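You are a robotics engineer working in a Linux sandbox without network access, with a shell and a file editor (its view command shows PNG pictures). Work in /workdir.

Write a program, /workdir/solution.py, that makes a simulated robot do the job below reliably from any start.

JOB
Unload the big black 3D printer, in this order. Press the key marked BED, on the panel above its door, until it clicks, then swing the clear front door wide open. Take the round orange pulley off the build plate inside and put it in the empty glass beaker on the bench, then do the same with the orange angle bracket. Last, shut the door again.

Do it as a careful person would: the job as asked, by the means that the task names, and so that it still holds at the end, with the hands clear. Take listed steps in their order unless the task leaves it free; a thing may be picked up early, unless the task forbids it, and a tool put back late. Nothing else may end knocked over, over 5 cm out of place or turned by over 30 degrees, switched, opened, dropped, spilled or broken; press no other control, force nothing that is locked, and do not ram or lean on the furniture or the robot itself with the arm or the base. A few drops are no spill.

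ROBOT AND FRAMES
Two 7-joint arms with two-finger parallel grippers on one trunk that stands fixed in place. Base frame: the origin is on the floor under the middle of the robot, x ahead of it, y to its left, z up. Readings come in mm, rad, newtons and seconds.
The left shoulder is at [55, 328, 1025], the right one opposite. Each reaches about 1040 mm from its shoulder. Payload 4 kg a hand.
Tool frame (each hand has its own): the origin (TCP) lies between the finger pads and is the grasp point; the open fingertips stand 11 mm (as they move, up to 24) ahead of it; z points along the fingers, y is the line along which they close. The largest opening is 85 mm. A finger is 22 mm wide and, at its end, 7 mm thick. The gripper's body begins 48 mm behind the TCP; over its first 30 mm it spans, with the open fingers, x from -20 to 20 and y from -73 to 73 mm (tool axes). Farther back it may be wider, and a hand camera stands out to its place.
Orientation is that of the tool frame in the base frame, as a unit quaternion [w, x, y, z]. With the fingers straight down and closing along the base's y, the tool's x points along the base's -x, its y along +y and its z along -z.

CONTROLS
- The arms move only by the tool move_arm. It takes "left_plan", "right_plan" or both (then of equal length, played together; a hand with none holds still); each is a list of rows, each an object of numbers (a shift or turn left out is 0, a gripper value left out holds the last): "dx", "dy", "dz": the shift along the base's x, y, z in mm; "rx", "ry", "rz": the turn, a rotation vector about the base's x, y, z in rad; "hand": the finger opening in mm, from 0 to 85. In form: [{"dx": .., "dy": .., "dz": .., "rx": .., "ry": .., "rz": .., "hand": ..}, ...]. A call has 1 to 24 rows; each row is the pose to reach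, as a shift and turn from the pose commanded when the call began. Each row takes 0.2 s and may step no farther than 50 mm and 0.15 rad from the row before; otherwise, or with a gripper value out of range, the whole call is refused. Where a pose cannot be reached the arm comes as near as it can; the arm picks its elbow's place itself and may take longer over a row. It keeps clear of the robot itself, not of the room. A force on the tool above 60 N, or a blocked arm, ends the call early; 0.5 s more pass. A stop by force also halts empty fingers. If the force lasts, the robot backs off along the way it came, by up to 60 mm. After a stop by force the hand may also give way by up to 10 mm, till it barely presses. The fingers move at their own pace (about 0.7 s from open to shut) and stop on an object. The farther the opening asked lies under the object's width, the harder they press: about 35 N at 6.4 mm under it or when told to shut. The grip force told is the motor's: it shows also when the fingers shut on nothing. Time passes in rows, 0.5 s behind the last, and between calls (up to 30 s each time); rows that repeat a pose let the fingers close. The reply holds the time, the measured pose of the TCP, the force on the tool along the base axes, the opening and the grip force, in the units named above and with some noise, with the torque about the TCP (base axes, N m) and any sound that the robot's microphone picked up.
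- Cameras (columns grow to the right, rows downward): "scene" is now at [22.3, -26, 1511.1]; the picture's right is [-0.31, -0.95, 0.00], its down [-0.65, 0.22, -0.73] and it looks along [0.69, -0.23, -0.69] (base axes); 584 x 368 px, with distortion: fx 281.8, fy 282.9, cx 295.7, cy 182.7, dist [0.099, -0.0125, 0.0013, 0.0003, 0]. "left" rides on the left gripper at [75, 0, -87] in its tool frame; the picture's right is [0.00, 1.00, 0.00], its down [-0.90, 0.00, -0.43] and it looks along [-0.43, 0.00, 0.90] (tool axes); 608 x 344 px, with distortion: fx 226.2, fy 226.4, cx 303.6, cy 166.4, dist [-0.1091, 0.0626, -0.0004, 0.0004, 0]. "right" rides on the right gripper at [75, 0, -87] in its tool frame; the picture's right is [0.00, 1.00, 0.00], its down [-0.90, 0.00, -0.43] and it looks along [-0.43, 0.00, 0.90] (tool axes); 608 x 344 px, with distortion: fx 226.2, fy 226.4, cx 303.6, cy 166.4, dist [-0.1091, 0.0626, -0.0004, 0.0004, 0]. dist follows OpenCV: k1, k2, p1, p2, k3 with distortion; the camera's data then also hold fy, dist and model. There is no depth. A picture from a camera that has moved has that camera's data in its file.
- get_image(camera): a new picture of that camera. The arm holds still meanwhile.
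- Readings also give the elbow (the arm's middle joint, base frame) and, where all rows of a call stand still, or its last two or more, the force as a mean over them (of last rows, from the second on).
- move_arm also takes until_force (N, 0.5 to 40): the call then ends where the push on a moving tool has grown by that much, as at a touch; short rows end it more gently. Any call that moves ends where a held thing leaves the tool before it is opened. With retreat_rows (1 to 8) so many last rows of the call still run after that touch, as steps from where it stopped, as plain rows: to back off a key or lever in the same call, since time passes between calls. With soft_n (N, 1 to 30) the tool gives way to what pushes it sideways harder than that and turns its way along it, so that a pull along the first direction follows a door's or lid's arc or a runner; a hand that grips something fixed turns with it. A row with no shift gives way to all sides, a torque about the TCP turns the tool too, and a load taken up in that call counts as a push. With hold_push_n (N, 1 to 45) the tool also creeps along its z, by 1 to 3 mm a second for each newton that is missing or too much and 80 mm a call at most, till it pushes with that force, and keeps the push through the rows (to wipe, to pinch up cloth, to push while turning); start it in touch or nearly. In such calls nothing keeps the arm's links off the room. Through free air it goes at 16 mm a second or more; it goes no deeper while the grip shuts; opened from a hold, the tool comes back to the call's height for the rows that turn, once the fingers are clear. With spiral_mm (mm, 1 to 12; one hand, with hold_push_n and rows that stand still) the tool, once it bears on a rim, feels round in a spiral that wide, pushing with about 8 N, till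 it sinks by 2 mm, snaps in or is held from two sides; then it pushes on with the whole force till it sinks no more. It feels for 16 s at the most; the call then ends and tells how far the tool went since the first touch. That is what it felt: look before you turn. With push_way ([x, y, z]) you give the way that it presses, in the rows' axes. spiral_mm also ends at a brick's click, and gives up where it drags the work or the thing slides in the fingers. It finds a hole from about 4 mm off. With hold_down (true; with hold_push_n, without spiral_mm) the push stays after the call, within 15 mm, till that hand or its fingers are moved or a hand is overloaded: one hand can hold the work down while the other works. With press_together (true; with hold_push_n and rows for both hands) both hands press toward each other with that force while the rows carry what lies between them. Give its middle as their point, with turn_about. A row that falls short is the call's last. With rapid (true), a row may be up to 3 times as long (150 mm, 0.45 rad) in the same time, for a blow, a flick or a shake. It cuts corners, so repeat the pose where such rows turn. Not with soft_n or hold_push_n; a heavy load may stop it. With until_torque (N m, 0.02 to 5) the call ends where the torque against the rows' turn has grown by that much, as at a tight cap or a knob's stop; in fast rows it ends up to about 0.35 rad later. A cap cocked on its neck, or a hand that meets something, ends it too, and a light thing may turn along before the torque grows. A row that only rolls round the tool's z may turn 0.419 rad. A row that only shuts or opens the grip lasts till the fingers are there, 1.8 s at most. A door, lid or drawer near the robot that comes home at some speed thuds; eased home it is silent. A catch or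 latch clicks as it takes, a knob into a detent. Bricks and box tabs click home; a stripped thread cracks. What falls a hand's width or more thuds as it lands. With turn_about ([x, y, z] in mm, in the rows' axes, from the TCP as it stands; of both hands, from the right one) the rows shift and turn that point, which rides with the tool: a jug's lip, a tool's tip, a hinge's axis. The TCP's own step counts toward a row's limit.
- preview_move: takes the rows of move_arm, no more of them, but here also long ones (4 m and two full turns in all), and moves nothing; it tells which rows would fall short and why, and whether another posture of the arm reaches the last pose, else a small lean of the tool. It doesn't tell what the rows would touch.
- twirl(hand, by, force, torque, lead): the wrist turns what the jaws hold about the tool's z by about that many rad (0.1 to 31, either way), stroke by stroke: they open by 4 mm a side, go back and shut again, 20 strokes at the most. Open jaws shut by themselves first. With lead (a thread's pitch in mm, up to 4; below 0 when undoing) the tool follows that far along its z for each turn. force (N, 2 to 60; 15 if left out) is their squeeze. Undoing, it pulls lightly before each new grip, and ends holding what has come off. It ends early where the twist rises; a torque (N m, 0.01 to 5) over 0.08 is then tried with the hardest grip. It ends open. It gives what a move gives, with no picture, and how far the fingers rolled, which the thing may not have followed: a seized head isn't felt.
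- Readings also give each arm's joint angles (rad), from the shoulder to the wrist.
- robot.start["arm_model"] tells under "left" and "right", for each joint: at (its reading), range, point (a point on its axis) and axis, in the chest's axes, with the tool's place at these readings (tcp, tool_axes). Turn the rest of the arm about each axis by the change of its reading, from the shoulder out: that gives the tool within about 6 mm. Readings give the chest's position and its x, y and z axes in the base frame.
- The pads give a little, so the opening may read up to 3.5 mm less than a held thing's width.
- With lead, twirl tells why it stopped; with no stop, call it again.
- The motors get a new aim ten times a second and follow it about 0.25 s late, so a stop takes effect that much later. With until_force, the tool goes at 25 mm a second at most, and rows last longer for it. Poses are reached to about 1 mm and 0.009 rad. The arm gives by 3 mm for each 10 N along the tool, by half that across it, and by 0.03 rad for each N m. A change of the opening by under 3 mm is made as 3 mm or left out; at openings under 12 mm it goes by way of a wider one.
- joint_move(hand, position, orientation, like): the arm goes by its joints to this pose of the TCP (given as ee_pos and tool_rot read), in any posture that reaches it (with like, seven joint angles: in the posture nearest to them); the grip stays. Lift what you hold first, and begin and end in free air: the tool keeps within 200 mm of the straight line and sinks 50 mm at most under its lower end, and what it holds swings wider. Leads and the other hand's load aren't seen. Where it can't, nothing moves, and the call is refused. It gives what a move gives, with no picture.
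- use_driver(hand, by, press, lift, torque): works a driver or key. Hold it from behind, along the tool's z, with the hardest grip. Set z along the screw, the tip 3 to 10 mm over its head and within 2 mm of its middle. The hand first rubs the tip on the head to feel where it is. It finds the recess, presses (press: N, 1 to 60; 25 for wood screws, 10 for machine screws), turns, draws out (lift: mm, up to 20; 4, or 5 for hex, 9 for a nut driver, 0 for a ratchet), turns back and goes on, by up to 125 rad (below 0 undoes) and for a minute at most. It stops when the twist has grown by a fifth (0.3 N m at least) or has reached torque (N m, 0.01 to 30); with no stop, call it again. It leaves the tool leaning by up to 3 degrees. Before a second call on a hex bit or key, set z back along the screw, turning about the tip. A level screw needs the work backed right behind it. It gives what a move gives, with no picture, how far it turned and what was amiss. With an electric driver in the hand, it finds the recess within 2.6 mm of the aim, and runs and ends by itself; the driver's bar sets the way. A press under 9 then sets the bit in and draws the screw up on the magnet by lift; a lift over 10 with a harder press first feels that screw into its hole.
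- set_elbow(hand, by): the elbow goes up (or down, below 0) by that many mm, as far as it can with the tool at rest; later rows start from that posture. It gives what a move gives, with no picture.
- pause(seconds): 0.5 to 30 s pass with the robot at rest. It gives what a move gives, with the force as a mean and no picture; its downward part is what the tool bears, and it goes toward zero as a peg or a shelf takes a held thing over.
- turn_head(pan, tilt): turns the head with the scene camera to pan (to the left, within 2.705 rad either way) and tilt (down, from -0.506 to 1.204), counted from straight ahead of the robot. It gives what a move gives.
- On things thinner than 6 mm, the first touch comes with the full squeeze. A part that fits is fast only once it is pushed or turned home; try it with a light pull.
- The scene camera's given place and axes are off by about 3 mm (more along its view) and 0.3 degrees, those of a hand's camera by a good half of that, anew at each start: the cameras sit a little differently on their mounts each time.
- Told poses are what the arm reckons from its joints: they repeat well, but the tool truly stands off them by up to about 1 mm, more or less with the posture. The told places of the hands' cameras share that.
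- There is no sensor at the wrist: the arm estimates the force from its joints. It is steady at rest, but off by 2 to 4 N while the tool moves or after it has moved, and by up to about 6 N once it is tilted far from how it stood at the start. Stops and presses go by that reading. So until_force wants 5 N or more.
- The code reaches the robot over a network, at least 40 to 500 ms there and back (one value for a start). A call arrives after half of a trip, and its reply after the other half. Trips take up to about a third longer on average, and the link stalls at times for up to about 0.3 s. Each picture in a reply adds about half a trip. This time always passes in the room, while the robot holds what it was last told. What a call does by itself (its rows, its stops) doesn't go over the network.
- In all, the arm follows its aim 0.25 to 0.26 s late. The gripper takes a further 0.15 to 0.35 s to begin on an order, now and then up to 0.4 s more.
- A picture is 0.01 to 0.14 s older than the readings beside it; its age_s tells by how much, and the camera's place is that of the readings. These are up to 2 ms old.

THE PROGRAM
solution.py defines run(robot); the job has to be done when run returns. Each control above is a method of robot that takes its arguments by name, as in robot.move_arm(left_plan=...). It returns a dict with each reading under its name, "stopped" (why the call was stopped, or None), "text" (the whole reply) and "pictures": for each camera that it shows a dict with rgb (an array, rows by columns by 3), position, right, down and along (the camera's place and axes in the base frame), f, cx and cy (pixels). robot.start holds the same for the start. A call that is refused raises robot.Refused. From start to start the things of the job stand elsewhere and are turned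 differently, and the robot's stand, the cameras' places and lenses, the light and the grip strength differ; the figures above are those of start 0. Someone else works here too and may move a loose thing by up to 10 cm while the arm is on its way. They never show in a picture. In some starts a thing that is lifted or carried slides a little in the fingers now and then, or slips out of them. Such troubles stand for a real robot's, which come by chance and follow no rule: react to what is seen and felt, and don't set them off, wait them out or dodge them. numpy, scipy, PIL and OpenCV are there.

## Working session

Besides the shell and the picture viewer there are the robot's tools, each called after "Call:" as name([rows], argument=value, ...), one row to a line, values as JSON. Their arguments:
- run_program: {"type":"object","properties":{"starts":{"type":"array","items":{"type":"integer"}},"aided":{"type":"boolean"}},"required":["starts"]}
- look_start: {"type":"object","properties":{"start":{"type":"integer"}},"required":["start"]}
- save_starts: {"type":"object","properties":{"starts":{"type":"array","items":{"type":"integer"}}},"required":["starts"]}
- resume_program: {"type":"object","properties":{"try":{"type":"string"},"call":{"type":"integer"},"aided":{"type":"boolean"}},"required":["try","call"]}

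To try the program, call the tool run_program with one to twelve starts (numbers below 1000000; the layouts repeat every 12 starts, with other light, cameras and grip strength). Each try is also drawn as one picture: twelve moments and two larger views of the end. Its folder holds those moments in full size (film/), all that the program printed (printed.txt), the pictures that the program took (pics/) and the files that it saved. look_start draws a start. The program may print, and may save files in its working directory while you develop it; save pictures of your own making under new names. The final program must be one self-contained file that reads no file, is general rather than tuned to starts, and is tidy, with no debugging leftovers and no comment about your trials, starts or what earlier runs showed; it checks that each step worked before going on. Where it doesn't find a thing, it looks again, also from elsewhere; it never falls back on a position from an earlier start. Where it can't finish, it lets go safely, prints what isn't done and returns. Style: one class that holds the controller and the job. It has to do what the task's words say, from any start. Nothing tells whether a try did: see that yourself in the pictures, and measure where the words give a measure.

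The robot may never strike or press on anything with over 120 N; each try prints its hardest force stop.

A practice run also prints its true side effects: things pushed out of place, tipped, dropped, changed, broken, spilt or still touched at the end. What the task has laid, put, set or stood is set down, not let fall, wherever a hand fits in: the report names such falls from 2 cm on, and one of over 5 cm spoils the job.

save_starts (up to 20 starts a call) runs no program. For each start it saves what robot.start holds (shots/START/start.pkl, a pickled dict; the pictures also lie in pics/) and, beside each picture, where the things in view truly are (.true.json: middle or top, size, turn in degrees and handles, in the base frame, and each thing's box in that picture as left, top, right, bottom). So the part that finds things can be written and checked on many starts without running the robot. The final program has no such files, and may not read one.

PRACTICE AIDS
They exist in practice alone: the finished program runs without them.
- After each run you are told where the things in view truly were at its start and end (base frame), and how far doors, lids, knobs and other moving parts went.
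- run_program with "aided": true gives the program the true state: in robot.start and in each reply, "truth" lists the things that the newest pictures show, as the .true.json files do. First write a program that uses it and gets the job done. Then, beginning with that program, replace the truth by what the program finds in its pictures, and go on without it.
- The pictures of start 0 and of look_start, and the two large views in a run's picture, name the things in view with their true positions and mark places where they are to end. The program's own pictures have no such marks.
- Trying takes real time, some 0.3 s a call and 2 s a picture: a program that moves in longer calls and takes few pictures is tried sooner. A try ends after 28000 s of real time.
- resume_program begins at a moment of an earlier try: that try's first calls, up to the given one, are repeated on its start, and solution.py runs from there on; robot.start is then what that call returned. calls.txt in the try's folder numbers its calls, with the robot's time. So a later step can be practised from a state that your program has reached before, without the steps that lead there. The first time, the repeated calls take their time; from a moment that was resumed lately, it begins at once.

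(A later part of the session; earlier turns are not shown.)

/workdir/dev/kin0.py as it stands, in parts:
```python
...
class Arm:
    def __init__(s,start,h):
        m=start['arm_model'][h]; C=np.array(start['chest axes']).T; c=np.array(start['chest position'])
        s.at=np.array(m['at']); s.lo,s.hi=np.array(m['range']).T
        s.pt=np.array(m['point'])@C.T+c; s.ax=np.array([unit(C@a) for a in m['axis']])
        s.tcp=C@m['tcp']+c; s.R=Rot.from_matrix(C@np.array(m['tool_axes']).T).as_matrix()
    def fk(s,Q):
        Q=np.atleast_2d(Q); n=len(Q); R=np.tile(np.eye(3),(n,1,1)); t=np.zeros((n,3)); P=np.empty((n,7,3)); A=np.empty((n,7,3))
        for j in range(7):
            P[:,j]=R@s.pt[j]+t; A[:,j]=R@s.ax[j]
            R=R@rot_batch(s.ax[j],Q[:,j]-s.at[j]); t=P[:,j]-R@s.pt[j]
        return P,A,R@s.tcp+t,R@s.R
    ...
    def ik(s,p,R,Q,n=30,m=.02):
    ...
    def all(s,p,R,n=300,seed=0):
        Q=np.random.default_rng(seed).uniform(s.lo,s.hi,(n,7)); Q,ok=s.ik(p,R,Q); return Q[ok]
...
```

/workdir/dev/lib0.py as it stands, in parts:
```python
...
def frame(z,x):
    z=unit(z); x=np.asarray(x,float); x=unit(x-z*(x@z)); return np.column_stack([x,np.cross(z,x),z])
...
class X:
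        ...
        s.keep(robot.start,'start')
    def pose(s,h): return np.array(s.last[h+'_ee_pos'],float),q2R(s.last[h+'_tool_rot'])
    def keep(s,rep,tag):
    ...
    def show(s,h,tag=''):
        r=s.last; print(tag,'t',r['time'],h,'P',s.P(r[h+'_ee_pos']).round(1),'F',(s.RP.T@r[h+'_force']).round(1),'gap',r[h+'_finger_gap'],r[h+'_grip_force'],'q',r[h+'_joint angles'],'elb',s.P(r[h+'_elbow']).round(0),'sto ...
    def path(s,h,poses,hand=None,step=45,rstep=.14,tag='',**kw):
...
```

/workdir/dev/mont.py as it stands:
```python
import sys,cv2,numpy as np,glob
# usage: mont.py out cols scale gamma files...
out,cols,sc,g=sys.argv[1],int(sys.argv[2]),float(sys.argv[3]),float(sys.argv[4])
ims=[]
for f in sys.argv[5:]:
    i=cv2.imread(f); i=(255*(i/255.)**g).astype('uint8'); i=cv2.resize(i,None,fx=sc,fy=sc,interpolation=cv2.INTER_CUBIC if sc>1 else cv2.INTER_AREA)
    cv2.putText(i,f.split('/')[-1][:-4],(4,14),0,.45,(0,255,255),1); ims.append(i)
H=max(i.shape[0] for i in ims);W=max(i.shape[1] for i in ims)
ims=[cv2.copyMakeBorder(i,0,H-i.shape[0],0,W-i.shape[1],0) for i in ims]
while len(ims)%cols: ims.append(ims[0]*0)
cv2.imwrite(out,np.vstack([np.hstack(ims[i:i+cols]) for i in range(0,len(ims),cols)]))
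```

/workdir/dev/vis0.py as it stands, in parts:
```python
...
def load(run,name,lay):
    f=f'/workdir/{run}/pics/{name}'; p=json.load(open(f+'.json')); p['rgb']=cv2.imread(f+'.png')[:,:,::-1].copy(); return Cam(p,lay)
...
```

View /workdir/pics/m.png

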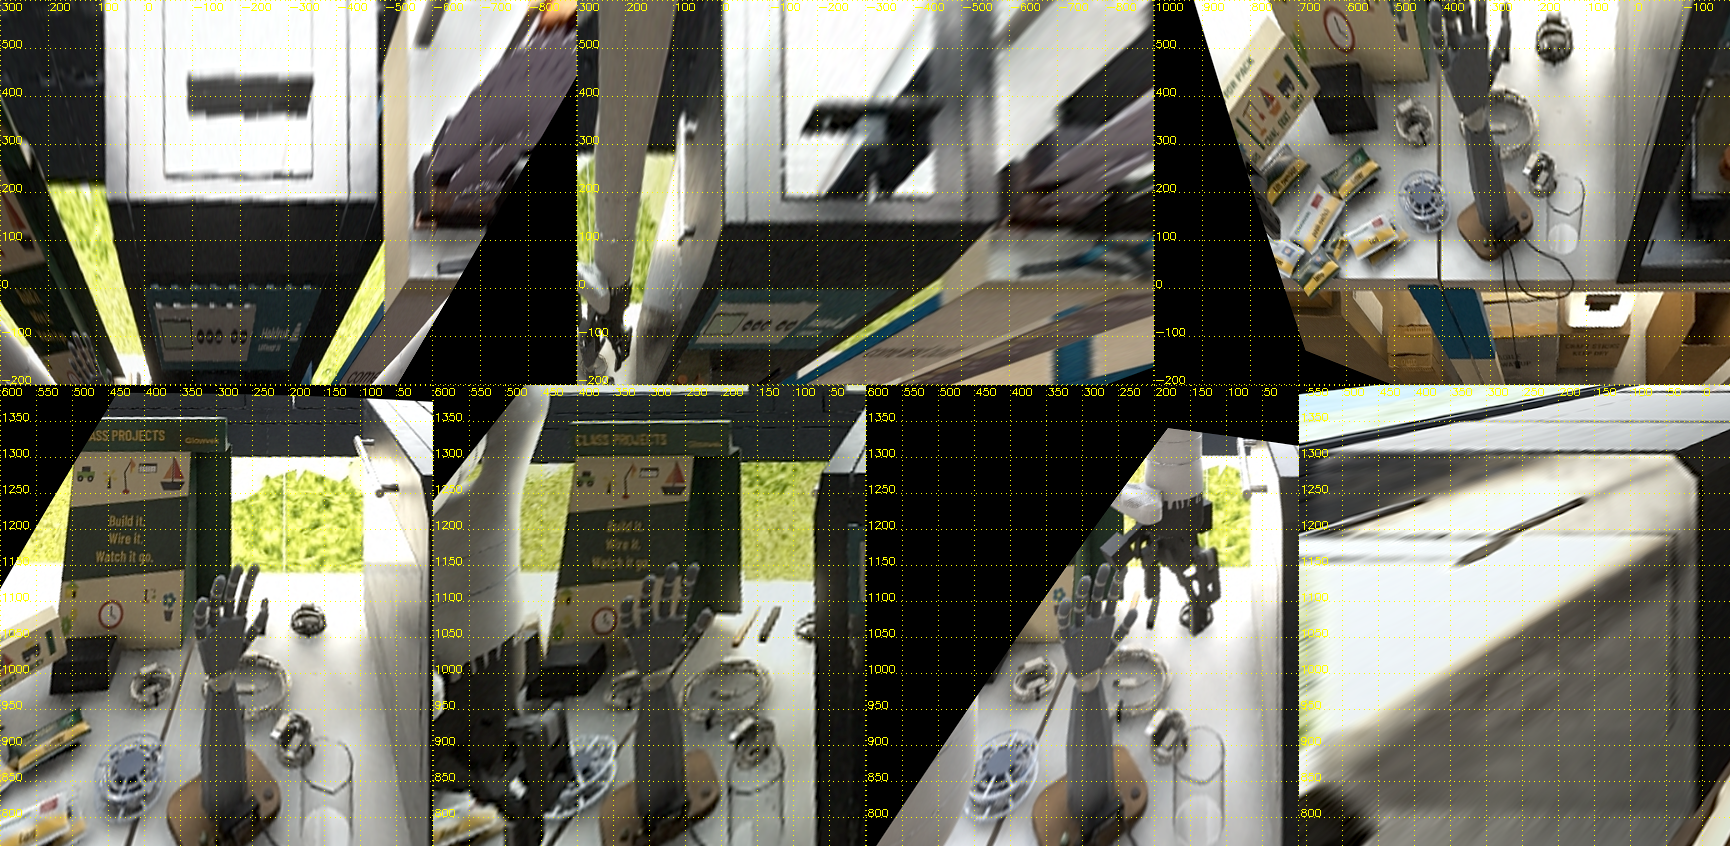

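```bash
cd /workdir/dev; cat > t4.py <<'E'
exec(open('lib0.py').read()); exec(open('kin0.py').read())
def track(a,q,p1,R1,n=20):
    _,_,p0,R0=a.fk(q); rv=Rot.from_matrix(R1@R0[0].T).as_rotvec()
    for i in range(1,n+1): q,ok=a.ik(p0[0]+(p1-p0[0])*i/n,Rot.from_rotvec(rv*i/n).as_matrix()@R0[0],q)
    return q[0]
for run,tags in(('003_start2',['a2']),('002_start7',['a','c','e','h','i'])):
    L=[(t,r) for t,r in pickle.load(open(f'../runs/{run}/log.pkl','rb')) if 'time' in r and 'right_ee_pos' in r]
    a=Arm(L[0][1],'right')
    for i,(t,r) in enumerate(L):
        if t in tags:
            q0=np.array(L[i-1][1]['right_joint angles']); q1=np.array(r['right_joint angles']); _,_,p,R=a.fk(q1)
            print(t,'q0',q0,'\n   real',q1-q0,'\n   pred',track(a,q0,p[0],R[0])-q0)
E
python3 t4.py
```

```text
a2 q0 [-0.291 -0.363 -0.272  2.286 -1.634  0.398  1.679] 
   real [-0.009  0.063 -0.025 -0.033 -0.069 -0.019  0.077] 
   pred [-0.01   0.063 -0.026 -0.033 -0.069 -0.019  0.077]
a q0 [ 1.41  -0.129  1.297  1.621  0.126  1.555  3.023] 
   real [ 0.848 -0.775 -0.447  0.037  0.602  0.494  0.037] 
   pred [ 0.85  -0.777 -0.449  0.036  0.603  0.467  0.011]
c q0 [ 2.262 -0.906  0.85   1.66   0.728  2.047  3.063] 
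   real [-0.08   0.014 -0.489  0.74   0.604 -0.44  -0.293] 
   pred [-0.049  0.005 -0.492  0.74   0.604 -0.407 -0.301]
e q0 [ 2.211 -0.829  0.422  2.525  1.504  1.555  2.578] 
   real [ 0.168  0.099  0.482 -0.19   0.35  -0.037 -0.042] 
   pred [ 0.159  0.106  0.483 -0.19   0.349 -0.049 -0.045]
h q0 [ 0.04  -0.176 -0.099  2.525  3.082  0.389  1.201] 
   real [ 0.531  0.752 -0.611 -0.82  -1.768  1.447  0.775] 
   pred [ 0.445  0.807 -0.769 -0.823 -1.714  1.54   0.751]
i q0 [ 0.571  0.576 -0.71   1.705  1.314  1.836  1.976] 
   real [-0.156 -0.038 -0.189 -0.014  0.    -0.393  0.488] 
   pred [-0.166 -0.031 -0.207 -0.014  0.008 -0.382  0.485]
```

```bash
cd /workdir/dev; cat > a_head.py <<'E'
import itertools

import cv2
import numpy as np
from scipy import ndimage, optimize
from scipy.spatial.transform import Rotation

HANDS = ("left", "right")
OTHER = {"left": "right", "right": "left"}

# The printer's frame: origin on the floor under the door's hinge, x into the printer, y to the left.
BENCH_Z, PLATE_Z = 810.0, 914.0
DOOR_WIDTH, DOOR_TOP, DOOR_MID_X = 376.0, 1163.0, 4.0
HANDLE = np.array([-7.0, -361.0, 1055.0])
KEY_Y = (-114.0, -137.0, -160.0, -198.0, -222.0)
KEY_X, KEY_Z, KEY_RADIUS = -5.0, 1213.0, 9.0

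# Keep-out boxes as x, y and z ranges.
ROOM_BOXES = [
    [(12, 900), (-520, 2500), (0, 810)],       # bench
    [(0, 545), (0, 42), (810, 1310)],          # printer: left wall
    [(0, 545), (-418, -376), (810, 1310)],     # right wall
    [(-5, 545), (-376, 0), (1163, 1312)],      # panel and roof
    [(0, 545), (-376, 0), (810, 865)],         # floor
    [(78, 330), (-300, -76), (865, 914)],      # bed
    [(330, 545), (-376, 0), (865, 1163)],      # back
    [(110, 400), (-462, 86), (1240, 1275)],    # carrying handles
    [(10, 900), (-2500, -520), (0, 1270)],     # shelf to the right
    [(90, 900), (-2500, -540), (1270, 1700)],  # what stands on it
    [(85, 185), (225, 345), (990, 1160)],      # display hand
    [(95, 170), (255, 325), (810, 990)],       # its arm
    [(-10, 900), (360, 2500), (810, 880)],     # flat things on the bench
    [(140, 900), (560, 2500), (810, 1080)],    # cartons
    [(400, 900), (300, 2500), (810, 1400)],    # display stand
    [(640, 900), (-2500, 2500), (0, 2500)],    # window
]
DOOR_BOXES = [[(1, 7), (-DOOR_WIDTH, 0), (862, DOOR_TOP)], [(-16, 2), (-365, -357), (1010, 1100)]]
CROSSBAR_BOX = [[(-90, 165), (-470, 470), (0, 742)]]

# The robot as balls. Trunk: base frame. Arm: from joint, to joint, share of the way. Hand: tool frame.
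TRUNK_BALLS = np.array([(-60, 0, z, 35) for z in range(780, 1460, 55)] + [(-20, 0, 1510, 90)]
                       + [(60, y, z, 52) for y in (-330, 330) for z in (780, 850, 920)], float)
ARM_BALLS = [(1, 3, 0.0, 66), (1, 3, 0.18, 54), (1, 3, 0.34, 50), (1, 3, 0.5, 50), (1, 3, 0.66, 50),
             (1, 3, 0.82, 54), (1, 3, 1.0, 64), (3, 5, 0.22, 54), (3, 5, 0.42, 46), (3, 5, 0.62, 42),
             (3, 5, 0.8, 46), (3, 5, 1.0, 54)]
HAND_BALLS = [(0, 0, -260, 48), (0, 0, -215, 43), (0, 0, -172, 43), (0, 0, -126, 42),
              (52, -25, -158, 26), (52, 25, -158, 26), (80, 0, -98, 26), (-42, 0, -100, 26),
              (0, -20, -72, 26), (0, 20, -72, 26)]
ARM_MARGIN, HAND_MARGIN, FINGER_MARGIN, SELF_MARGIN = 18.0, 9.0, 2.0, 22.0
JOINT_MARGIN = 0.12


class Trouble(Exception):
    pass


def unit(v):
    v = np.asarray(v, float)
    return v / np.linalg.norm(v, axis=-1, keepdims=True)


def shift(x=0.0, y=0.0, z=0.0):
    T = np.eye(4)
    T[:3, 3] = x, y, z
    return T


def turn(axis, degrees):
    T = np.eye(4)
    T[:3, :3] = Rotation.from_euler(axis, degrees, degrees=True).as_matrix()
    return T


def apply(T, points):
    return np.asarray(points, float) @ T[:3, :3].T + T[:3, 3]


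def aim(point, yaw, pitch, roll=0.0):
    """Tool pose at a point, fingers along yaw and pitched down; at roll 0 the camera is on top."""
    return shift(*point) @ turn("z", yaw) @ turn("y", 90 + pitch) @ turn("z", 180 + roll)


def door_frame(angle):
    return turn("z", -angle)


def rotation_between(A, B):
    """Rotation vectors that turn the poses A into the poses B."""
    return Rotation.from_matrix(B[..., :3, :3] @ np.swapaxes(A[..., :3, :3], -1, -2)).as_rotvec()


def blend(A, B, share):
    T = np.eye(4)
    T[:3, :3] = Rotation.from_rotvec(share * rotation_between(A, B)).as_matrix() @ A[:3, :3]
    T[:3, 3] = A[:3, 3] + share * (B[:3, 3] - A[:3, 3])
    return T


def line(A, B, steps):
    return [blend(A, B, (i + 1) / steps) for i in range(steps)]


def tip_reach(gap):
    """How far the fingertips stand ahead of the TCP at this opening."""
    return float(np.interp(gap, [0, 20, 44, 65, 85], [24, 24, 22, 18, 11]))


def finger_balls(gap):
    """Balls round the fingers' links and round their pads, in the tool frame."""
    tip, half = tip_reach(gap), gap / 2
    knuckle = np.interp(gap, [0, 44, 85], [52, 60, 64])
    links = [(0, s * y, z, r) for s in (-1, 1) for y, z, r in
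             ((half + 7, tip - 46, 14), (half + 22, tip - 53, 14),
              ((half + 22 + knuckle) / 2, tip - 72, 15), (knuckle, tip - 92, 15))]
    pads = [(x, s * (half + 4), tip - back, 6) for s in (-1, 1) for x in (-6, 6) for back in (5, 21)]
    return links, pads


def box_distance(points, boxes):
    """Distance from each point to the nearest box, below 0 inside."""
    boxes = np.asarray(boxes, np.float32)
    middle, half = boxes.mean(2), (boxes[..., 1] - boxes[..., 0]) / 2
    points = points.astype(np.float32)
    dx, dy, dz = (np.abs(points[..., k, None] - middle[:, k]) - half[:, k] for k in range(3))
    outside = np.sqrt(np.maximum(dx, 0) ** 2 + np.maximum(dy, 0) ** 2 + np.maximum(dz, 0) ** 2)
    return (outside + np.minimum(np.maximum(np.maximum(dx, dy), dz), 0)).min(-1)


def ball_distance(points, balls):
    """Distance from each point to the nearest ball."""
    squared = (points ** 2).sum(-1)[..., None] + (balls[:, :3] ** 2).sum(-1) - 2 * points @ balls[:, :3].T
    return (np.sqrt(np.maximum(squared, 0)) - balls[:, 3]).min(-1)


E
cat > c_plan.py <<'E'
class PrinterUnloader:
    def __init__(self, robot):
        self.robot = robot
        self.state = dict(robot.start)
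        self.rng = np.random.default_rng(0)
        self.models = {hand: self.read_arm_model(hand) for hand in HANDS}
        self.to_base = np.eye(4)
        self.to_room = np.eye(4)
        self.door = 0.0
        self.beaker = None
        self.load = {hand: None for hand in HANDS}

    # ---------------------------------------------------------------- kinematics

    def read_arm_model(self, hand):
        model = self.state["arm_model"][hand]
        chest = shift(*self.state["chest position"])
        chest[:3, :3] = np.array(self.state["chest axes"]).T
        tool = shift(*model["tcp"])
        tool[:3, :3] = Rotation.from_matrix(np.array(model["tool_axes"]).T).as_matrix()
        axes = unit(np.array(model["axis"]) @ chest[:3, :3].T)
        low, high = np.array(model["range"]).T
        return {"at": np.array(model["at"]), "low": low, "high": high, "tool": chest @ tool, "axes": axes,
                "points": apply(chest, model["point"]), "cross": [np.cross(np.eye(3), a) for a in axes]}

    def set_printer(self, x, y, yaw):
        self.to_base = shift(x, y) @ turn("z", yaw)
        self.to_room = np.linalg.inv(self.to_base)

    def joints(self, hand):
        return np.array(self.state[hand + "_joint angles"], float)

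    def gap(self, hand):
        return float(self.state[hand + "_finger_gap"])

    def tool(self, hand):
        w, x, y, z = self.state[hand + "_tool_rot"]
        T = shift(*self.state[hand + "_ee_pos"])
        T[:3, :3] = Rotation.from_quat([x, y, z, w]).as_matrix()
        return self.to_room @ T

    def chain(self, hand, Q):
        """Joint points, joint axes and tool pose for each posture."""
        model, Q = self.models[hand], np.atleast_2d(Q)
        R = np.tile(self.to_room[:3, :3], (len(Q), 1, 1))
        t = np.tile(self.to_room[:3, 3], (len(Q), 1))
        points, axes = np.empty((2, len(Q), 7, 3))
        for j, K in enumerate(model["cross"]):
            points[:, j], axes[:, j] = R @ model["points"][j] + t, R @ model["axes"][j]
            angle = (Q[:, j] - model["at"][j])[:, None, None]
            R = R @ (np.eye(3) + np.sin(angle) * K + (1 - np.cos(angle)) * (K @ K))
            t = points[:, j] - R @ model["points"][j]
        T = np.tile(np.eye(4), (len(Q), 1, 1))
        T[:, :3, :3], T[:, :3, 3] = R, t
        return points, axes, T @ model["tool"]

    def solve(self, hand, goals, Q, rounds):
        """Postures that reach the goals by the least joint motion from Q, and which of them got there."""
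        model, Q = self.models[hand], np.array(np.atleast_2d(Q), float)
        goals = np.broadcast_to(goals, (len(Q), 4, 4))
        size, active = np.ones(len(Q)), np.arange(len(Q))
        for _ in range(rounds):
            if not len(active):
                break
            points, axes, T = self.chain(hand, Q[active])
            error = np.hstack([(goals[active, :3, 3] - T[:, :3, 3]) / 300, rotation_between(T, goals[active])])
            size[active] = np.linalg.norm(error, axis=1)
            Jt = np.concatenate([np.cross(axes, T[:, None, :3, 3] - points) / 300, axes], 2)
            damping = (1e-5 + 0.05 * size[active] ** 2)[:, None, None] * np.eye(6)
            step = Jt @ np.linalg.solve(np.swapaxes(Jt, 1, 2) @ Jt + damping, error[..., None])
            Q[active] = np.clip(Q[active] + step[..., 0], model["low"], model["high"])
            active = active[size[active] > 1e-3]
        return Q, size < 3e-3

    def joint_room(self, hand, Q):
        model = self.models[hand]
        return np.minimum(Q - model["low"], model["high"] - Q).min(-1)

    # ---------------------------------------------------------------- clearance

    def balls(self, hand, Q, gap, pads=True):
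        """Centres (per posture), radii and wanted margins of the balls round an arm and its load."""
        points, _, T = self.chain(hand, Q)
        links, tips = finger_balls(gap)
        fine = links + (tips if pads else [])
        if pads and self.load[hand] is not None:
            fine = fine + [self.load[hand]]
        on_tool = np.array(HAND_BALLS + fine, float)
        on_arm = [points[:, a] * (1 - share) + points[:, b] * share for a, b, share, _ in ARM_BALLS]
        centres = np.concatenate([np.stack(on_arm, 1),
                                  on_tool[:, :3] @ np.swapaxes(T[:, :3, :3], 1, 2) + T[:, None, :3, 3]], 1)
        radii = np.r_[[ball[3] for ball in ARM_BALLS], on_tool[:, 3]]
        margins = np.repeat([ARM_MARGIN, HAND_MARGIN, FINGER_MARGIN], [len(ARM_BALLS), len(HAND_BALLS), len(fine)])
        return centres, radii, margins

    def clearance(self, hand, Q, gap=None, door=None, touching=False, partner=True):
        """Room in mm that each posture has beyond the wanted margins; the pads may touch if so told."""
        centres, radii, margins = self.balls(hand, Q, self.gap(hand) if gap is None else gap, not touching)
        on_door = apply(door_frame(-(self.door if door is None else door)), centres)
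        distance = np.minimum(box_distance(centres, ROOM_BOXES), box_distance(on_door, DOOR_BOXES))
        if self.beaker is not None and not touching:
            x, y = self.beaker
            distance = np.minimum(distance, box_distance(
                centres, [[(x - 38, x + 38), (y - 38, y + 38), (BENCH_Z, BENCH_Z + 95)]]))
        room = (distance - radii - margins).min(1)

        body = np.c_[apply(self.to_room, TRUNK_BALLS[:, :3]), TRUNK_BALLS[:, 3]]
        if partner:
            other_centres, other_radii, _ = self.balls(OTHER[hand], self.joints(OTHER[hand]), self.gap(OTHER[hand]))
            body = np.vstack([body, np.c_[other_centres[0], other_radii]])
        free = np.minimum(ball_distance(centres[:, 3:], body),
                          box_distance(apply(self.to_base, centres[:, 3:]), CROSSBAR_BOX)) - radii[3:]
        wrist = len(ARM_BALLS) - 1
        own = np.linalg.norm(centres[:, wrist:, None] - centres[:, None, :5], axis=-1) - radii[wrist:, None] - radii[:5]
        return np.minimum(room, np.minimum(free.min(1), own.min((1, 2))) - SELF_MARGIN)

    # ---------------------------------------------------------------- planning

    def rate_postures(self, hand, Q, **situation):
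        """1 where a posture has ample room to the world and to the joints' ends, below 0 where it has too little."""
        return np.minimum(np.minimum(self.clearance(hand, Q, **situation) / 20, 1),
                          (self.joint_room(hand, Q) - JOINT_MARGIN) / 0.25)

    def follow(self, hand, paths, Q, doors=None, **situation):
        """Plays tool paths from the postures Q as the arm would: worst rating on the way and last posture."""
        Q, rating = np.array(np.atleast_2d(Q), float), np.ones(len(paths))
        for k in range(paths.shape[1]):
            alive = np.flatnonzero(rating > -1)
            if not len(alive):
                break
            if doors is not None:
                situation["door"] = doors[k]
            reached, ok = self.solve(hand, paths[alive, k], Q[alive], 5)
            ok &= np.abs(reached - Q[alive]).max(1) < 0.5
            Q[alive] = reached
            rating[alive] = np.where(ok, np.minimum(rating[alive], self.rate_postures(hand, reached, **situation)), -9)
        return rating, Q

    def rank_strokes(self, hand, paths, costs=None, seeds=1500, origin=None, **situation):
        """For alternative tool paths: (cost, index, first posture, last posture) of those that work, best first."""
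        paths, model = np.array(paths), self.models[hand]
        origin = self.joints(hand) if origin is None else origin
        index = np.repeat(np.arange(len(paths)), max(12, seeds // len(paths)))
        Q = self.rng.uniform(model["low"], model["high"], (len(index), 7))
        Q[:, 1] *= 0.6
        Q, ok = self.solve(hand, paths[index, 0], Q, 25)
        ok &= self.joint_room(hand, Q) > JOINT_MARGIN
        index, Q = index[ok], Q[ok]
        rating, last = self.follow(hand, paths[index], Q, **situation)
        travel = np.abs(Q - origin)
        cost = 1 - rating + 0.08 * travel.max(1) + 0.03 * travel.sum(1)
        if costs is not None:
            cost += np.asarray(costs)[index]
        return [(cost[k], index[k], Q[k], last[k]) for k in np.argsort(cost) if rating[k] >= 0]

    def plan_transit(self, hand, goal, origin=None):
        """Postures from here to the goal with free straight legs between them (two growing trees), or None."""
        model = self.models[hand]
        ends = np.array([self.joints(hand) if origin is None else origin, goal])
        end_room = np.minimum(self.clearance(hand, ends), 15) - 2

        def free(a, b):
            Q = np.linspace(a, b, int(np.abs(b - a).sum() / 0.06) + 2)
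            away = np.abs(Q[:, None] - ends).max(2)
            need = np.minimum((end_room + 60 * np.maximum(away - 0.08, 0)).min(1), 20)
            return all((self.clearance(hand, Q[k::4]) >= need[k::4]).all() for k in (2, 0, 1, 3) if len(Q) > k)

        def grow(tree, target):
            near = int(np.argmin([np.linalg.norm(q - target) for q, _ in tree]))
            way = target - tree[near][0]
            q = tree[near][0] + way * min(1, 0.5 / max(np.linalg.norm(way), 1e-9))
            if not free(tree[near][0], q):
                return None
            tree.append((q, near))
            return q

        def branch(tree):
            node, postures = len(tree) - 1, []
            while node is not None:
                postures.append(tree[node][0])
                node = tree[node][1]
            return postures

        def search():
            trees = [[(ends[0], None)], [(ends[1], None)]]
            for n in range(900):
                spread = 0.4 + n / 300
                target = np.clip(ends[0] + self.rng.uniform(-0.1, 1.1) * (ends[1] - ends[0])
                                 + self.rng.normal(0, spread, 7), model["low"] + 0.15, model["high"] - 0.15)
                new = grow(trees[n % 2], target)
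                while new is not None:
                    met = grow(trees[1 - n % 2], new)
                    if met is None:
                        break
                    if np.allclose(met, new):
                        return branch(trees[0])[::-1] + branch(trees[1])[1:]
            return None

        if free(*ends):
            return list(ends)
        route = search()
        if route is None:
            return None
        for _ in range(40):
            if len(route) < 3:
                break
            a, b = np.sort(self.rng.uniform(0, len(route) - 1, 2))
            i, j = int(a), int(b)
            p, q = route[i] + (a - i) * (route[i + 1] - route[i]), route[j] + (b - j) * (route[j + 1] - route[j])
            if j > i and free(p, q):
                route = route[:i + 1] + [p, q] + route[j + 1:]
        short = [0]
        while short[-1] < len(route) - 1:
            short.append(next(j for j in range(len(route) - 1, short[-1], -1)
                              if j == short[-1] + 1 or free(route[short[-1]], route[j])))
        return [route[k] for k in short]

E
cat > off.py <<'E'
import pickle,time,types
exec(open('a_head.py').read()+open('c_plan.py').read())
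np.set_printoptions(precision=2,suppress=True,linewidth=170)
LAY={0:((531,-207),0),1:((731,143),0),2:((681,93),0),3:((631,143),0),4:((631,143),0),5:((681,93),0),6:((522,158),45),7:((581,93),0),8:((631,143),0),9:((486,264),45),10:((486,194),45),11:((416,264),45)}
def mk(s):
    u=PrinterUnloader(types.SimpleNamespace(start=pickle.load(open(f'../shots/{s}/start.pkl','rb'))))
    u.set_printer(*LAY[s][0],LAY[s][1]); return u
def summ(u,h,par,paths,costs=None,**k):
    r=u.rank_strokes(h,paths,costs,partner=False,**k)
    if not r: return '   -  '
    return f'{len(set(i for _,i,_,_ in r))}/{len(par)} best {par[r[0][1]]} c={r[0][0]:.2f}'
E
cat > f1.py <<'E'
exec(open('off.py').read())
for s in (0,1,2,3,7,6,9,10,11):
    u=mk(s); t=time.time(); print('== layout',s,'start clear',[round(float(u.clearance(h,u.joints(h))[0])) for h in HANDS])
    for h in HANDS:
        u.door=0
        par=list(itertools.product((-20,0,20),(0,20,35),(0,180)))
        o=[summ(u,h,par,[[aim((-5-24-d,-160,1213),*p) for d in(60,40,20,0)] for p in par],gap=0,touching=True)]
        par=list(itertools.product((-20,0,20),(0,20,40),(0,180))); A=[0,0,0,5,10,15,20,25,30]; D=[50,25,0,0,0,0,0,0,0]
        o+=[summ(u,h,par,[[door_frame(a)@aim((-28-d,-361,1060),*p) for a,d in zip(A,D)] for p in par],gap=20,touching=True,doors=A)]
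        A=list(range(30,111,5)); par=list(itertools.product((330,270),(90,-90),(90,70,50),(0,180)))
        o+=[summ(u,h,par,[[door_frame(a)@aim((4,-p[0],1163),*p[1:]) for a in A] for p in par],gap=25,touching=True,doors=A)]
        u.door=110
        par=list(itertools.product((-30,-15,0,15,30),(30,45,55),(0,)))
        for y in(-143,-233):
            o+=[summ(u,h,par,[[aim((130,y,940),*p)@shift(z=-d) for d in(200,160,120,80,40,0)] for p in par],gap=65,touching=True)]
        par=list(itertools.product((-30,0,30),(90,80,70,60),(0,90,180,270)))
        o+=[summ(u,h,par,[[aim((110,150,900+d),*p) for d in(90,60,30,0)] for p in par],[(90-p[1])*.1 for p in par],gap=44,touching=True)]
        print(' ',h,' | '.join(f'{n}: {x}' for n,x in zip(('key','pull','fork','pul','bra','beak'),o)))
    print('  time',round(time.time()-t,1))
E
python3 f1.py
```

```text
== layout 0 start clear [70, 70]
  left key: 6/18 best (-20, 20, 0) c=0.40 | pull:    -   | fork:    -   | pul:    -   | bra:    -   | beak: 2/48 best (0, 60, 0) c=4.29
  right key: 12/18 best (-20, 35, 180) c=0.19 | pull:    -   | fork: 6/24 best (270, -90, 90, 180) c=0.95 | pul: 1/15 best (15, 30, 0) c=1.33 | bra: 1/15 best (15, 30, 0) c=0.87 | beak: 2/48 best (0, 60, 0) c=4.29
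  time 2.1
== layout 1 start clear [83, 122]
  left key: 18/18 best (-20, 35, 180) c=0.14 | pull: 12/18 best (0, 20, 0) c=0.44 | fork:    -   | pul: 3/15 best (0, 30, 0) c=0.69 | bra: 3/15 best (0, 30, 0) c=0.69 | beak: 2/48 best (0, 60, 0) c=4.40
  right key: 18/18 best (0, 35, 180) c=0.18 | pull: 16/18 best (0, 40, 180) c=0.50 | fork:    -   | pul: 3/15 best (0, 30, 0) c=0.85 | bra: 3/15 best (0, 30, 0) c=0.79 | beak:    -  
  time 2.3
== layout 2 start clear [128, 133]
  left key: 18/18 best (0, 35, 180) c=0.19 | pull: 10/18 best (0, 0, 180) c=0.41 | fork:    -   | pul: 3/15 best (0, 30, 0) c=0.79 | bra: 3/15 best (0, 30, 0) c=0.79 | beak: 2/48 best (0, 60, 180) c=4.16
  right key: 18/18 best (0, 35, 180) c=0.15 | pull: 12/18 best (0, 40, 180) c=0.51 | fork: 3/24 best (270, 90, 50, 0) c=0.89 | pul: 3/15 best (0, 30, 0) c=0.82 | bra: 3/15 best (0, 30, 0) c=0.78 | beak:    -  
  time 2.2
== layout 3 start clear [62, 133]
  left key: 18/18 best (-20, 35, 180) c=0.21 | pull: 16/18 best (0, 20, 0) c=0.49 | fork:    -   | pul: 3/15 best (-15, 30, 0) c=0.80 | bra: 3/15 best (0, 30, 0) c=0.66 | beak: 2/48 best (0, 60, 0) c=4.34
  right key: 18/18 best (0, 35, 180) c=0.15 | pull: 10/18 best (0, 40, 180) c=0.46 | fork:    -   | pul: 3/15 best (0, 30, 0) c=0.79 | bra: 3/15 best (0, 30, 0) c=0.81 | beak:    -  
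  time 2.1
== layout 7 start clear [62, 131]
  left key: 18/18 best (-20, 20, 0) c=0.28 | pull: 12/18 best (0, 20, 0) c=0.52 | fork:    -   | pul: 3/15 best (15, 30, 0) c=0.71 | bra: 3/15 best (0, 30, 0) c=0.66 | beak: 2/48 best (0, 60, 0) c=4.35
  right key: 18/18 best (20, 35, 180) c=0.18 | pull: 6/18 best (-20, 40, 180) c=0.68 | fork: 1/24 best (270, 90, 70, 0) c=1.27 | pul: 3/15 best (-15, 30, 0) c=0.90 | bra: 3/15 best (0, 30, 0) c=0.84 | beak:    -  
  time 2.0
== layout 6 start clear [6, 110]
  left key: 12/18 best (-20, 35, 180) c=0.20 | pull: 2/18 best (-20, 0, 180) c=0.52 | fork: 2/24 best (330, -90, 50, 0) c=0.97 | pul:    -   | bra:    -   | beak: 2/48 best (0, 60, 180) c=4.17
  right key: 18/18 best (0, 35, 180) c=0.18 | pull: 16/18 best (-20, 40, 180) c=0.56 | fork: 1/24 best (270, 90, 50, 0) c=1.30 | pul: 3/15 best (15, 30, 0) c=0.85 | bra: 3/15 best (0, 30, 0) c=0.81 | beak: 2/48 best (0, 60, 0) c=4.44
  time 2.0
== layout 9 start clear [24, 60]
  left key: 18/18 best (-20, 35, 180) c=0.17 | pull: 10/18 best (-20, 0, 180) c=0.48 | fork: 6/24 best (330, -90, 70, 0) c=0.79 | pul: 2/15 best (0, 30, 0) c=1.04 | bra: 1/15 best (-15, 30, 0) c=1.12 | beak: 2/48 best (0, 60, 180) c=4.29
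  right key: 18/18 best (0, 35, 180) c=0.17 | pull: 13/18 best (0, 40, 180) c=0.45 | fork: 2/24 best (270, 90, 70, 0) c=1.37 | pul: 3/15 best (0, 30, 0) c=0.78 | bra: 3/15 best (-15, 30, 0) c=0.80 | beak:    -  
  time 2.2
== layout 10 start clear [6, 159]
  left key: 14/18 best (0, 35, 0) c=0.22 | pull: 6/18 best (-20, 0, 0) c=0.64 | fork: 4/24 best (270, -90, 70, 180) c=0.72 | pul: 2/15 best (-15, 30, 0) c=0.89 | bra: 1/15 best (-15, 30, 0) c=0.94 | beak: 2/48 best (0, 60, 0) c=4.22
  right key: 18/18 best (20, 35, 180) c=0.18 | pull: 10/18 best (0, 40, 180) c=0.42 | fork: 1/24 best (270, 90, 70, 0) c=1.09 | pul: 3/15 best (0, 30, 0) c=0.79 | bra: 3/15 best (0, 30, 0) c=0.81 | beak:    -  
  time 2.3
== layout 11 start clear [-2, 61]
  left key: 18/18 best (-20, 35, 0) c=0.23 | pull: 12/18 best (-20, 20, 0) c=0.48 | fork: 9/24 best (330, -90, 70, 180) c=0.61 | pul: 3/15 best (0, 30, 0) c=0.62 | bra: 1/15 best (-15, 30, 0) c=0.70 | beak:    -  
  right key: 18/18 best (20, 35, 180) c=0.17 | pull: 10/18 best (20, 40, 180) c=0.62 | fork: 2/24 best (330, -90, 90, 180) c=1.50 | pul: 3/15 best (0, 30, 0) c=0.76 | bra: 3/15 best (0, 30, 0) c=0.80 | beak:    -  
  time 2.3
```

```bash
cd /workdir/dev; python3 - <<'E'
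s=open('a_head.py').read()
s=s.replace("[(85, 185), (225, 345), (990, 1160)],      # display hand","[(92, 172), (228, 338), (1015, 1160)],     # display hand").replace("[(95, 170), (255, 325), (810, 990)],       # its arm","[(100, 165), (257, 322), (810, 1015)],     # its arm")
open('a_head.py','w').write(s)
s=open('c_plan.py').read()
s=s.replace("        self.load = {hand: None for hand in HANDS}\n","        self.load = {hand: None for hand in HANDS}\n        self.aimed = {hand: self.tool(hand) for hand in HANDS}\n")
open('c_plan.py','w').write(s)
E
cat > d_move.py <<'E'
    # ---------------------------------------------------------------- motion

    def call(self, control, **arguments):
        reply = getattr(self.robot, control)(**arguments)
        self.state.update(reply)
        return reply

    def force(self, hand):
        return self.to_room[:3, :3] @ self.state[hand + "_force"]

    def move(self, hand, poses, gap=None, speed=30.0, turn_speed=0.1, rest=0, **options):
        """Goes through the poses on straight lines, speed in mm a row. Returns why it stopped, or None."""
        way, last = [], self.aimed[hand]
        for goal in poses:
            goal = self.to_base @ goal
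            steps = max(np.linalg.norm(goal[:3, 3] - last[:3, 3]) / speed,
                        np.linalg.norm(rotation_between(last, goal)) / turn_speed, 1)
            way += line(last, goal, int(np.ceil(steps - 1e-6)))
            last = goal
        way += [last] * rest
        for k in range(0, len(way), 24):
            origin, rows = self.aimed[hand], []
            for T in way[k:k + 24]:
                values = np.r_[T[:3, 3] - origin[:3, 3], rotation_between(origin, T)]
                rows.append(dict(zip(("dx", "dy", "dz", "rx", "ry", "rz"), values.tolist())))
                if gap is not None:
                    rows[-1]["hand"] = float(gap)
            reply = self.call("move_arm", **{hand + "_plan": rows}, **options)
            short = next((str(v) for key, v in reply.items() if "out of reach" in key), None)
            if reply["stopped"] or short:
                self.aimed[hand] = self.to_base @ self.tool(hand)
                return reply["stopped"] or short
            self.aimed[hand] = T
        return None

    def grip(self, hand, gap):
        self.move(hand, [], gap=gap, rest=4)
        return self.gap(hand)

    def hop(self, hand, q):
        T = self.to_base @ self.chain(hand, q)[2][0]
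        x, y, z, w = Rotation.from_matrix(T[:3, :3]).as_quat().tolist()
        reply = self.call("joint_move", hand=hand, position=T[:3, 3].tolist(), orientation=[w, x, y, z],
                          like=q.tolist())
        self.aimed[hand] = self.to_base @ self.tool(hand) if reply["stopped"] else T
        return reply["stopped"]

    def transit(self, hand, goal):
        """Goes by the joints to a posture, in legs short enough to stay on the planned way."""
        for _ in range(3):
            route = self.plan_transit(hand, goal)
            if route is None:
                return False
            legs = [q for a, b in zip(route, route[1:])
                    for q in np.linspace(a, b, int(np.abs(b - a).max() / 0.9) + 2)[1:]]
            try:
                for q in legs:
                    stopped = self.hop(hand, q)
                    print('   hop',hand,q,'err',np.abs(self.joints(hand)-q).max().round(3),self.state['time'],stopped) #DBG
                    if stopped:
                        raise Trouble(f"the {hand} arm was stopped on its way: {stopped}")
                return True
            except self.robot.Refused as e:
                print('   refused',e,self.joints(hand),q) #DBG
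                continue
        return False

E
cat > x_dbg.py <<'E'
    def show(self,hand,tag=''):
        T=self.tool(hand); s=self.state
        extra={k:v for k,v in s.items() if 'sound' in k or 'heard' in k or 'micro' in k}
        for k in extra: del s[k]
        print(f"[{s['time']}] {tag} {hand} P{T[:3,3].round(1)} F{self.force(hand).round(1)} gap {self.gap(hand)} gf {s[hand+'_grip_force']} stop {s['stopped']} {extra}")
    def truth(self,cam='scene'):
        r=self.call('get_image',camera=cam); o={}
        for t in r.get('truth',[]): o[t['name']]=t
        return o
    def tell(self,cam='scene'):
        o=self.truth(cam)
        print('   truth',{n[-8:]:(apply(self.to_room,t['centre']).round(0).tolist(),t.get('now',t.get('tilt'))) for n,t in o.items() if n in('printer door','printed pulley','printed bracket','lab beaker','build plate')})
        return o
    def start_stroke(self,hand,paths,costs=None,**k):
        r=self.rank_strokes(hand,paths,costs,**k)
        for c,i,q,_ in r[:4]:
            if self.transit(hand,q): print('  stroke',i,round(c,2)); return i
        raise Trouble('no stroke %d'%len(r))
LAY={0:((531,-207),0),1:((731,143),0),2:((681,93),0),3:((631,143),0),4:((631,143),0),5:((681,93),0),6:((522,158),45),7:((581,93),0),8:((631,143),0),9:((486,264),45),10:((486,194),45),11:((416,264),45)}
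np.set_printoptions(precision=2,suppress=True,linewidth=170)
E
cat > e4.py <<'E'
def run(robot):
    u=PrinterUnloader(robot); u.set_printer(*LAY[3][0],LAY[3][1]); h='right'
    u.grip(h,0); u.show(h,'shut')
    par=list(itertools.product((0,),(0,),(0,)))
    P=[[aim((-5-24-d,-162,1213),*p) for d in(70,40,20,0)] for p in par]
    i=u.start_stroke(h,P,gap=0,touching=True); u.call('get_image',camera=h)
    u.move(h,[P[i][1]]); u.call('get_image',camera=h)
    u.move(h,[P[i][3]@shift(z=-8)]); u.show(h,'pre')
    print(u.move(h,[P[i][3]@shift(z=10)],speed=2,until_force=8)); u.show(h,'pressed'); print(u.state['text'][-700:])
    u.move(h,[P[i][0]]); u.show(h,'back'); u.call('get_image',camera=h); u.tell()
    u.grip(h,36)
    par=list(itertools.product((0,),(10,20,30),(0,))); A=[0,0,0]+list(range(5,51,5)); D=[50,25]+[0]*11
    P=[[door_frame(a)@aim((-25-d,-361,1060),*p) for a,d in zip(A,D)] for p in par]
    i=u.start_stroke(h,P,gap=20,touching=True,doors=A); print(par[i]); u.call('get_image',camera=h)
    u.move(h,[P[i][2]@shift(z=-8)]);u.show(h,'pre')
    print(u.move(h,[P[i][2]@shift(z=10)],speed=2,until_force=6)); u.show(h,'touch'); u.call('get_image',camera=h)
    T=shift(x=-3)@u.tool(h); u.move(h,[T]); u.grip(h,0); u.show(h,'gripped')
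    for a in (.5,1,1.5,2,3,5,10,20,30,40,50):
        u.move(h,[door_frame(a)@T],speed=15); u.show(h,a)
    u.tell(); u.grip(h,36); u.move(h,[door_frame(50)@T@shift(z=-50)]); u.door=50
    u.tell(); u.call('pause',seconds=20); u.tell(); u.call('get_image',camera=h)
E
cat a_head.py c_plan.py d_move.py x_dbg.py e4.py > ../solution.py
```

```text
(no output)
```

Call:
run_program(starts=[3], aided=true)

```text
start 3: the program ran to its end; ended at 81 s after 40 calls; force stops 0; side effects: none; picture: runs/005_start3/film.png
truly, at the start (base frame, mm): printer bed key middle [629.0, -17.0, 1213.0], slid to -0.0 (shut 0.0, open 2.0); printer door middle [635.0, -45.0, 1013.0], turned to 0.0 degrees (shut 0.0, open 115.0); printed pulley middle [770.0, 0.0, 924.0], turned -90.0 degrees; lab beaker middle [752.0, 300.0, 857.0], turned -171.0 degrees; printed bracket middle [770.0, -90.0, 931.0], turned -90.0 degrees; laminated sign middle [647.0, -560.0, 1144.0], turned -90.0 degrees; printer stop key middle [629.0, -79.0, 1213.0], slid to -0.0 (shut 0.0, open 2.0); printer start key middle [629.0, -55.0, 1213.0], slid to -0.0 (shut 0.0, open 2.0); card linkage middle [673.0, -529.0, 1271.0], turned -90.0 degrees; printer model key middle [629.0, 29.0, 1213.0], slid to -0.0 (shut 0.0, open 2.0); printer heat key middle [629.0, 6.0, 1213.0], slid to -0.0 (shut 0.0, open 2.0); display hand lead middle [670.0, 340.0, 805.0]
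truly, at the end (base frame, mm): printer bed key middle [629.0, -17.0, 1213.0], slid to -0.0 (shut 0.0, open 2.0); printer door middle [489.0, 19.0, 1013.0], turned to 50.2 degrees (shut 0.0, open 115.0); printed pulley middle [770.0, 0.0, 924.0], turned -90.0 degrees; lab beaker middle [752.0, 300.0, 857.0], turned -171.0 degrees; printed bracket middle [770.0, -90.0, 931.0], turned -90.0 degrees; printer start key middle [629.0, -55.0, 1213.0], slid to -0.0 (shut 0.0, open 2.0); printer heat key middle [629.0, 6.0, 1213.0], slid to -0.0 (shut 0.0, open 2.0); printer stop key middle [629.0, -79.0, 1213.0], slid to -0.0 (shut 0.0, open 2.0); printer model key middle [629.0, 29.0, 1213.0], slid to -0.0 (shut 0.0, open 2.0); display hand lead middle [670.0, 340.0, 805.0]
truly, parts that move: printer bed key slides from 0 (shut) to 2 (open) mm: -0 at the start, -0 to 1.5 on the way, -0 at the end; printer door turns from 0 (shut) to 115 (open) degrees: 0 at the start, 0 to 50.2 on the way, 50.2 at the end; printer stop key slides from 0 (shut) to 2 (open) mm: -0 at the start, -0 to -0 on the way, -0 at the end; printer start key slides from 0 (shut) to 2 (open) mm: -0 at the start, -0 to -0 on the way, -0 at the end; printer model key slides from 0 (shut) to 2 (open) mm: -0 at the start, -0 to -0 on the way, -0 at the end; printer heat key slides from 0 (shut) to 2 (open) mm: -0 at the start, -0 to -0 on the way, -0 at the end; printer lid turns from 0 (shut) to 100 (open) degrees: -0 at the start, -0 to -0 on the way, -0 at the end; printer gantry slides from -80 (shut) to 120 (open) mm: 120 at the start, 120 to 120 on the way, 120 at the end
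] gap 0.0 gf 29.8 stop None {}
   truth {'ter door': ([4.0, -188.0, 1013.0], 0.0), 'b beaker': ([121.0, 157.0, 857.0], 0), 'ld plate': ([188.0, -187.0, 918.0], 0)}
   hop right [ 1.61  0.34  0.79  2.09 -1.22 -0.85  0.65] err 0.034 25.6 None
   hop right [ 0.82  0.13  0.33  2.27 -1.03 -0.48  0.71] err 0.014 28.6 None
   hop right [ 0.7   0.09  0.27  2.3  -1.   -0.43  0.71] err 0.082 30.0 None
  stroke 2 0.74
(0, 30, 0)
[32.0] pre right P[ -31.8 -362.2 1063.8] F[ 1.4  0.8 -2.2] gap 36.1 gf 0.0 stop None {}
stopped in row 8 (right hand): the force on the tool changed by as much as was asked; the commanded pose now lies on the row's line, as far along as the tool got
[34.5] touch right P[ -23.2 -360.9 1058.9] F[ 0.3 -0.4 -1.3] gap 36.1 gf 0.1 stop stopped in row 8 (right hand): the force on the tool changed by as much as was asked; the commanded pose now lies on the row's line, as far along as the tool got {}
[38.4] gripped right P[ -25.4 -361.8 1058.3] F[ 3.6 -2.7 -0.3] gap 8.0 gf 40.7 stop None {}
[39.5] 0.5 right P[ -27.8 -361.6 1058.3] F[ 6.4 -1.8 -0.8] gap 8.0 gf 41.2 stop None {}
[40.7] 1 right P[ -30.4 -361.8 1058.1] F[ 6.4 -1.9 -1.6] gap 8.0 gf 41.2 stop None {}
[41.8] 1.5 right P[ -34.  -361.3 1058.3] F[ 5.5 -1.8 -1.9] gap 8.0 gf 40.7 stop None {}
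[42.9] 2 right P[ -37.3 -360.9 1058.3] F[ 6.3 -1.  -1.9] gap 8.0 gf 40.8 stop None {}
[43.9] 3 right P[ -44.4 -360.1 1058.4] F[ 4.2 -2.  -1.1] gap 8.0 gf 40.5 stop None {}
[45.0] 5 right P[ -56.6 -358.2 1058.3] F[ 4.3 -0.8  0.5] gap 8.0 gf 40.4 stop None {}
[46.5] 10 right P[ -87.9 -352.  1058.3] F[ 2.  -1.9 -0.2] gap 8.0 gf 41.5 stop None {}
[48.4] 20 right P[-148.3 -330.6 1058.3] F[ 3.5 -3.2  1.2] gap 8.0 gf 40.2 stop None {}
[50.2] 30 right P[-202.5 -300.2 1058.2] F[ 1.8 -1.2 -1. ] gap 8.0 gf 40.2 stop None {}
[52.1] 40 right P[-251.5 -260.4 1058.5] F[ 0.5 -0.9 -1.4] gap 8.0 gf 40.7 stop None {}
[54.0] 50 right P[-292.7 -212.4 1058.3] F[ 1.8 -0.6 -0.5] gap 8.0 gf 40.7 stop None {}
   truth {'ter door': ([-142.0, -124.0, 1013.0], 50.0), 'd pulley': ([139.0, -143.0, 924.0], 0), 'b beaker': ([121.0, 157.0, 857.0], 0), ' bracket': ([139.0, -233.0, 931.0], 0)}
   truth {'ter door': ([-142.0, -124.0, 1013.0], 50.2), 'd pulley': ([139.0, -143.0, 924.0], 0), 'b beaker': ([121.0, 157.0, 857.0], 0), ' bracket': ([139.0, -233.0, 931.0], 0)}
   truth {'ter door': ([-142.0, -124.0, 1013.0], 50.2), 'd pulley': ([139.0, -143.0, 924.0], 0), 'b beaker': ([121.0, 157.0, 857.0], 0), ' bracket': ([139.0, -233.0, 931.0], 0)}
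```

```bash
cd /workdir; head -32 runs/005_start3/printed.txt | cut -c1-420| grep -v '^left_\|^chest\|^right_'; python3 dev/mont.py pics/m.png 3 1.0 0.7 $(ls runs/005_start3/pics/*right.png | grep -v 000_)
```

```text
[2.1] shut right P[-257.5 -479.  1129. ] F[-0.1  0.   0.1] gap 0.0 gf 30.1 stop None {}
   hop right [ 1.52  0.04  1.16  1.77 -0.34  0.73  2.23] err 0.111 5.8 None
   hop right [ 1.64  0.21  1.02  1.91 -0.8  -0.1   1.44] err 0.033 9.2 None
   hop right [ 1.76  0.37  0.88  2.05 -1.27 -0.92  0.65] err 0.024 12.6 None
  stroke 0 0.44
[16.3] pre right P[ -36.3 -162.  1213. ] F[ 1.9  0.4 -0.6] gap 0.0 gf 29.7 stop None {}
stopped in row 9 (right hand): the force on the tool changed by as much as was asked; the commanded pose now lies on the row's line, as far along as the tool got
[18.9] pressed right P[ -26.2 -161.9 1212.9] F[ 0.1  0.4 -2.2] gap 0.0 gf 30.2 stop stopped in row 9 (right hand): the force on the tool changed by as much as was asked; the commanded pose now lies on the row's line, as far along as the tool got {'heard': 'click'}
: [97.0, 186.9, 1418.9]
right joints allow a turn about the tool's z of: [3.665, -1.92]
head pan, tilt: [0.22, 0.831]
heard: click
stopped in row 9 (right hand): the force on the tool changed by as much as was asked; the commanded pose now lies on the row's line, as far along as the tool got
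[20.4] back right P[ -97.3 -162.7 1213.1] F[ 1.8 -0.2 -0.7] gap 0.0 gf 29.8 stop None {}
   truth {'ter door': ([4.0, -188.0, 1013.0], 0.0), 'b beaker': ([121.0, 157.0, 857.0], 0), 'ld plate': ([188.0, -187.0, 918.0], 0)}
   hop right [ 1.61  0.34  0.79  2.09 -1.22 -0.85  0.65] err 0.034 25.6 None
   hop right [ 0.82  0.13  0.33  2.27 -1.03 -0.48  0.71] err 0.014 28.6 None
   hop right [ 0.7   0.09  0.27  2.3  -1.   -0.43  0.71] err 0.082 30.0 None
  stroke 2 0.74
(0, 30, 0)
[32.0] pre right P[ -31.8 -362.2 1063.8] F[ 1.4  0.8 -2.2] gap 36.1 gf 0.0 stop None {}
stopped in row 8 (right hand): the force on the tool changed by as much as was asked; the commanded pose now lies on the row's line, as far along as the tool got
```

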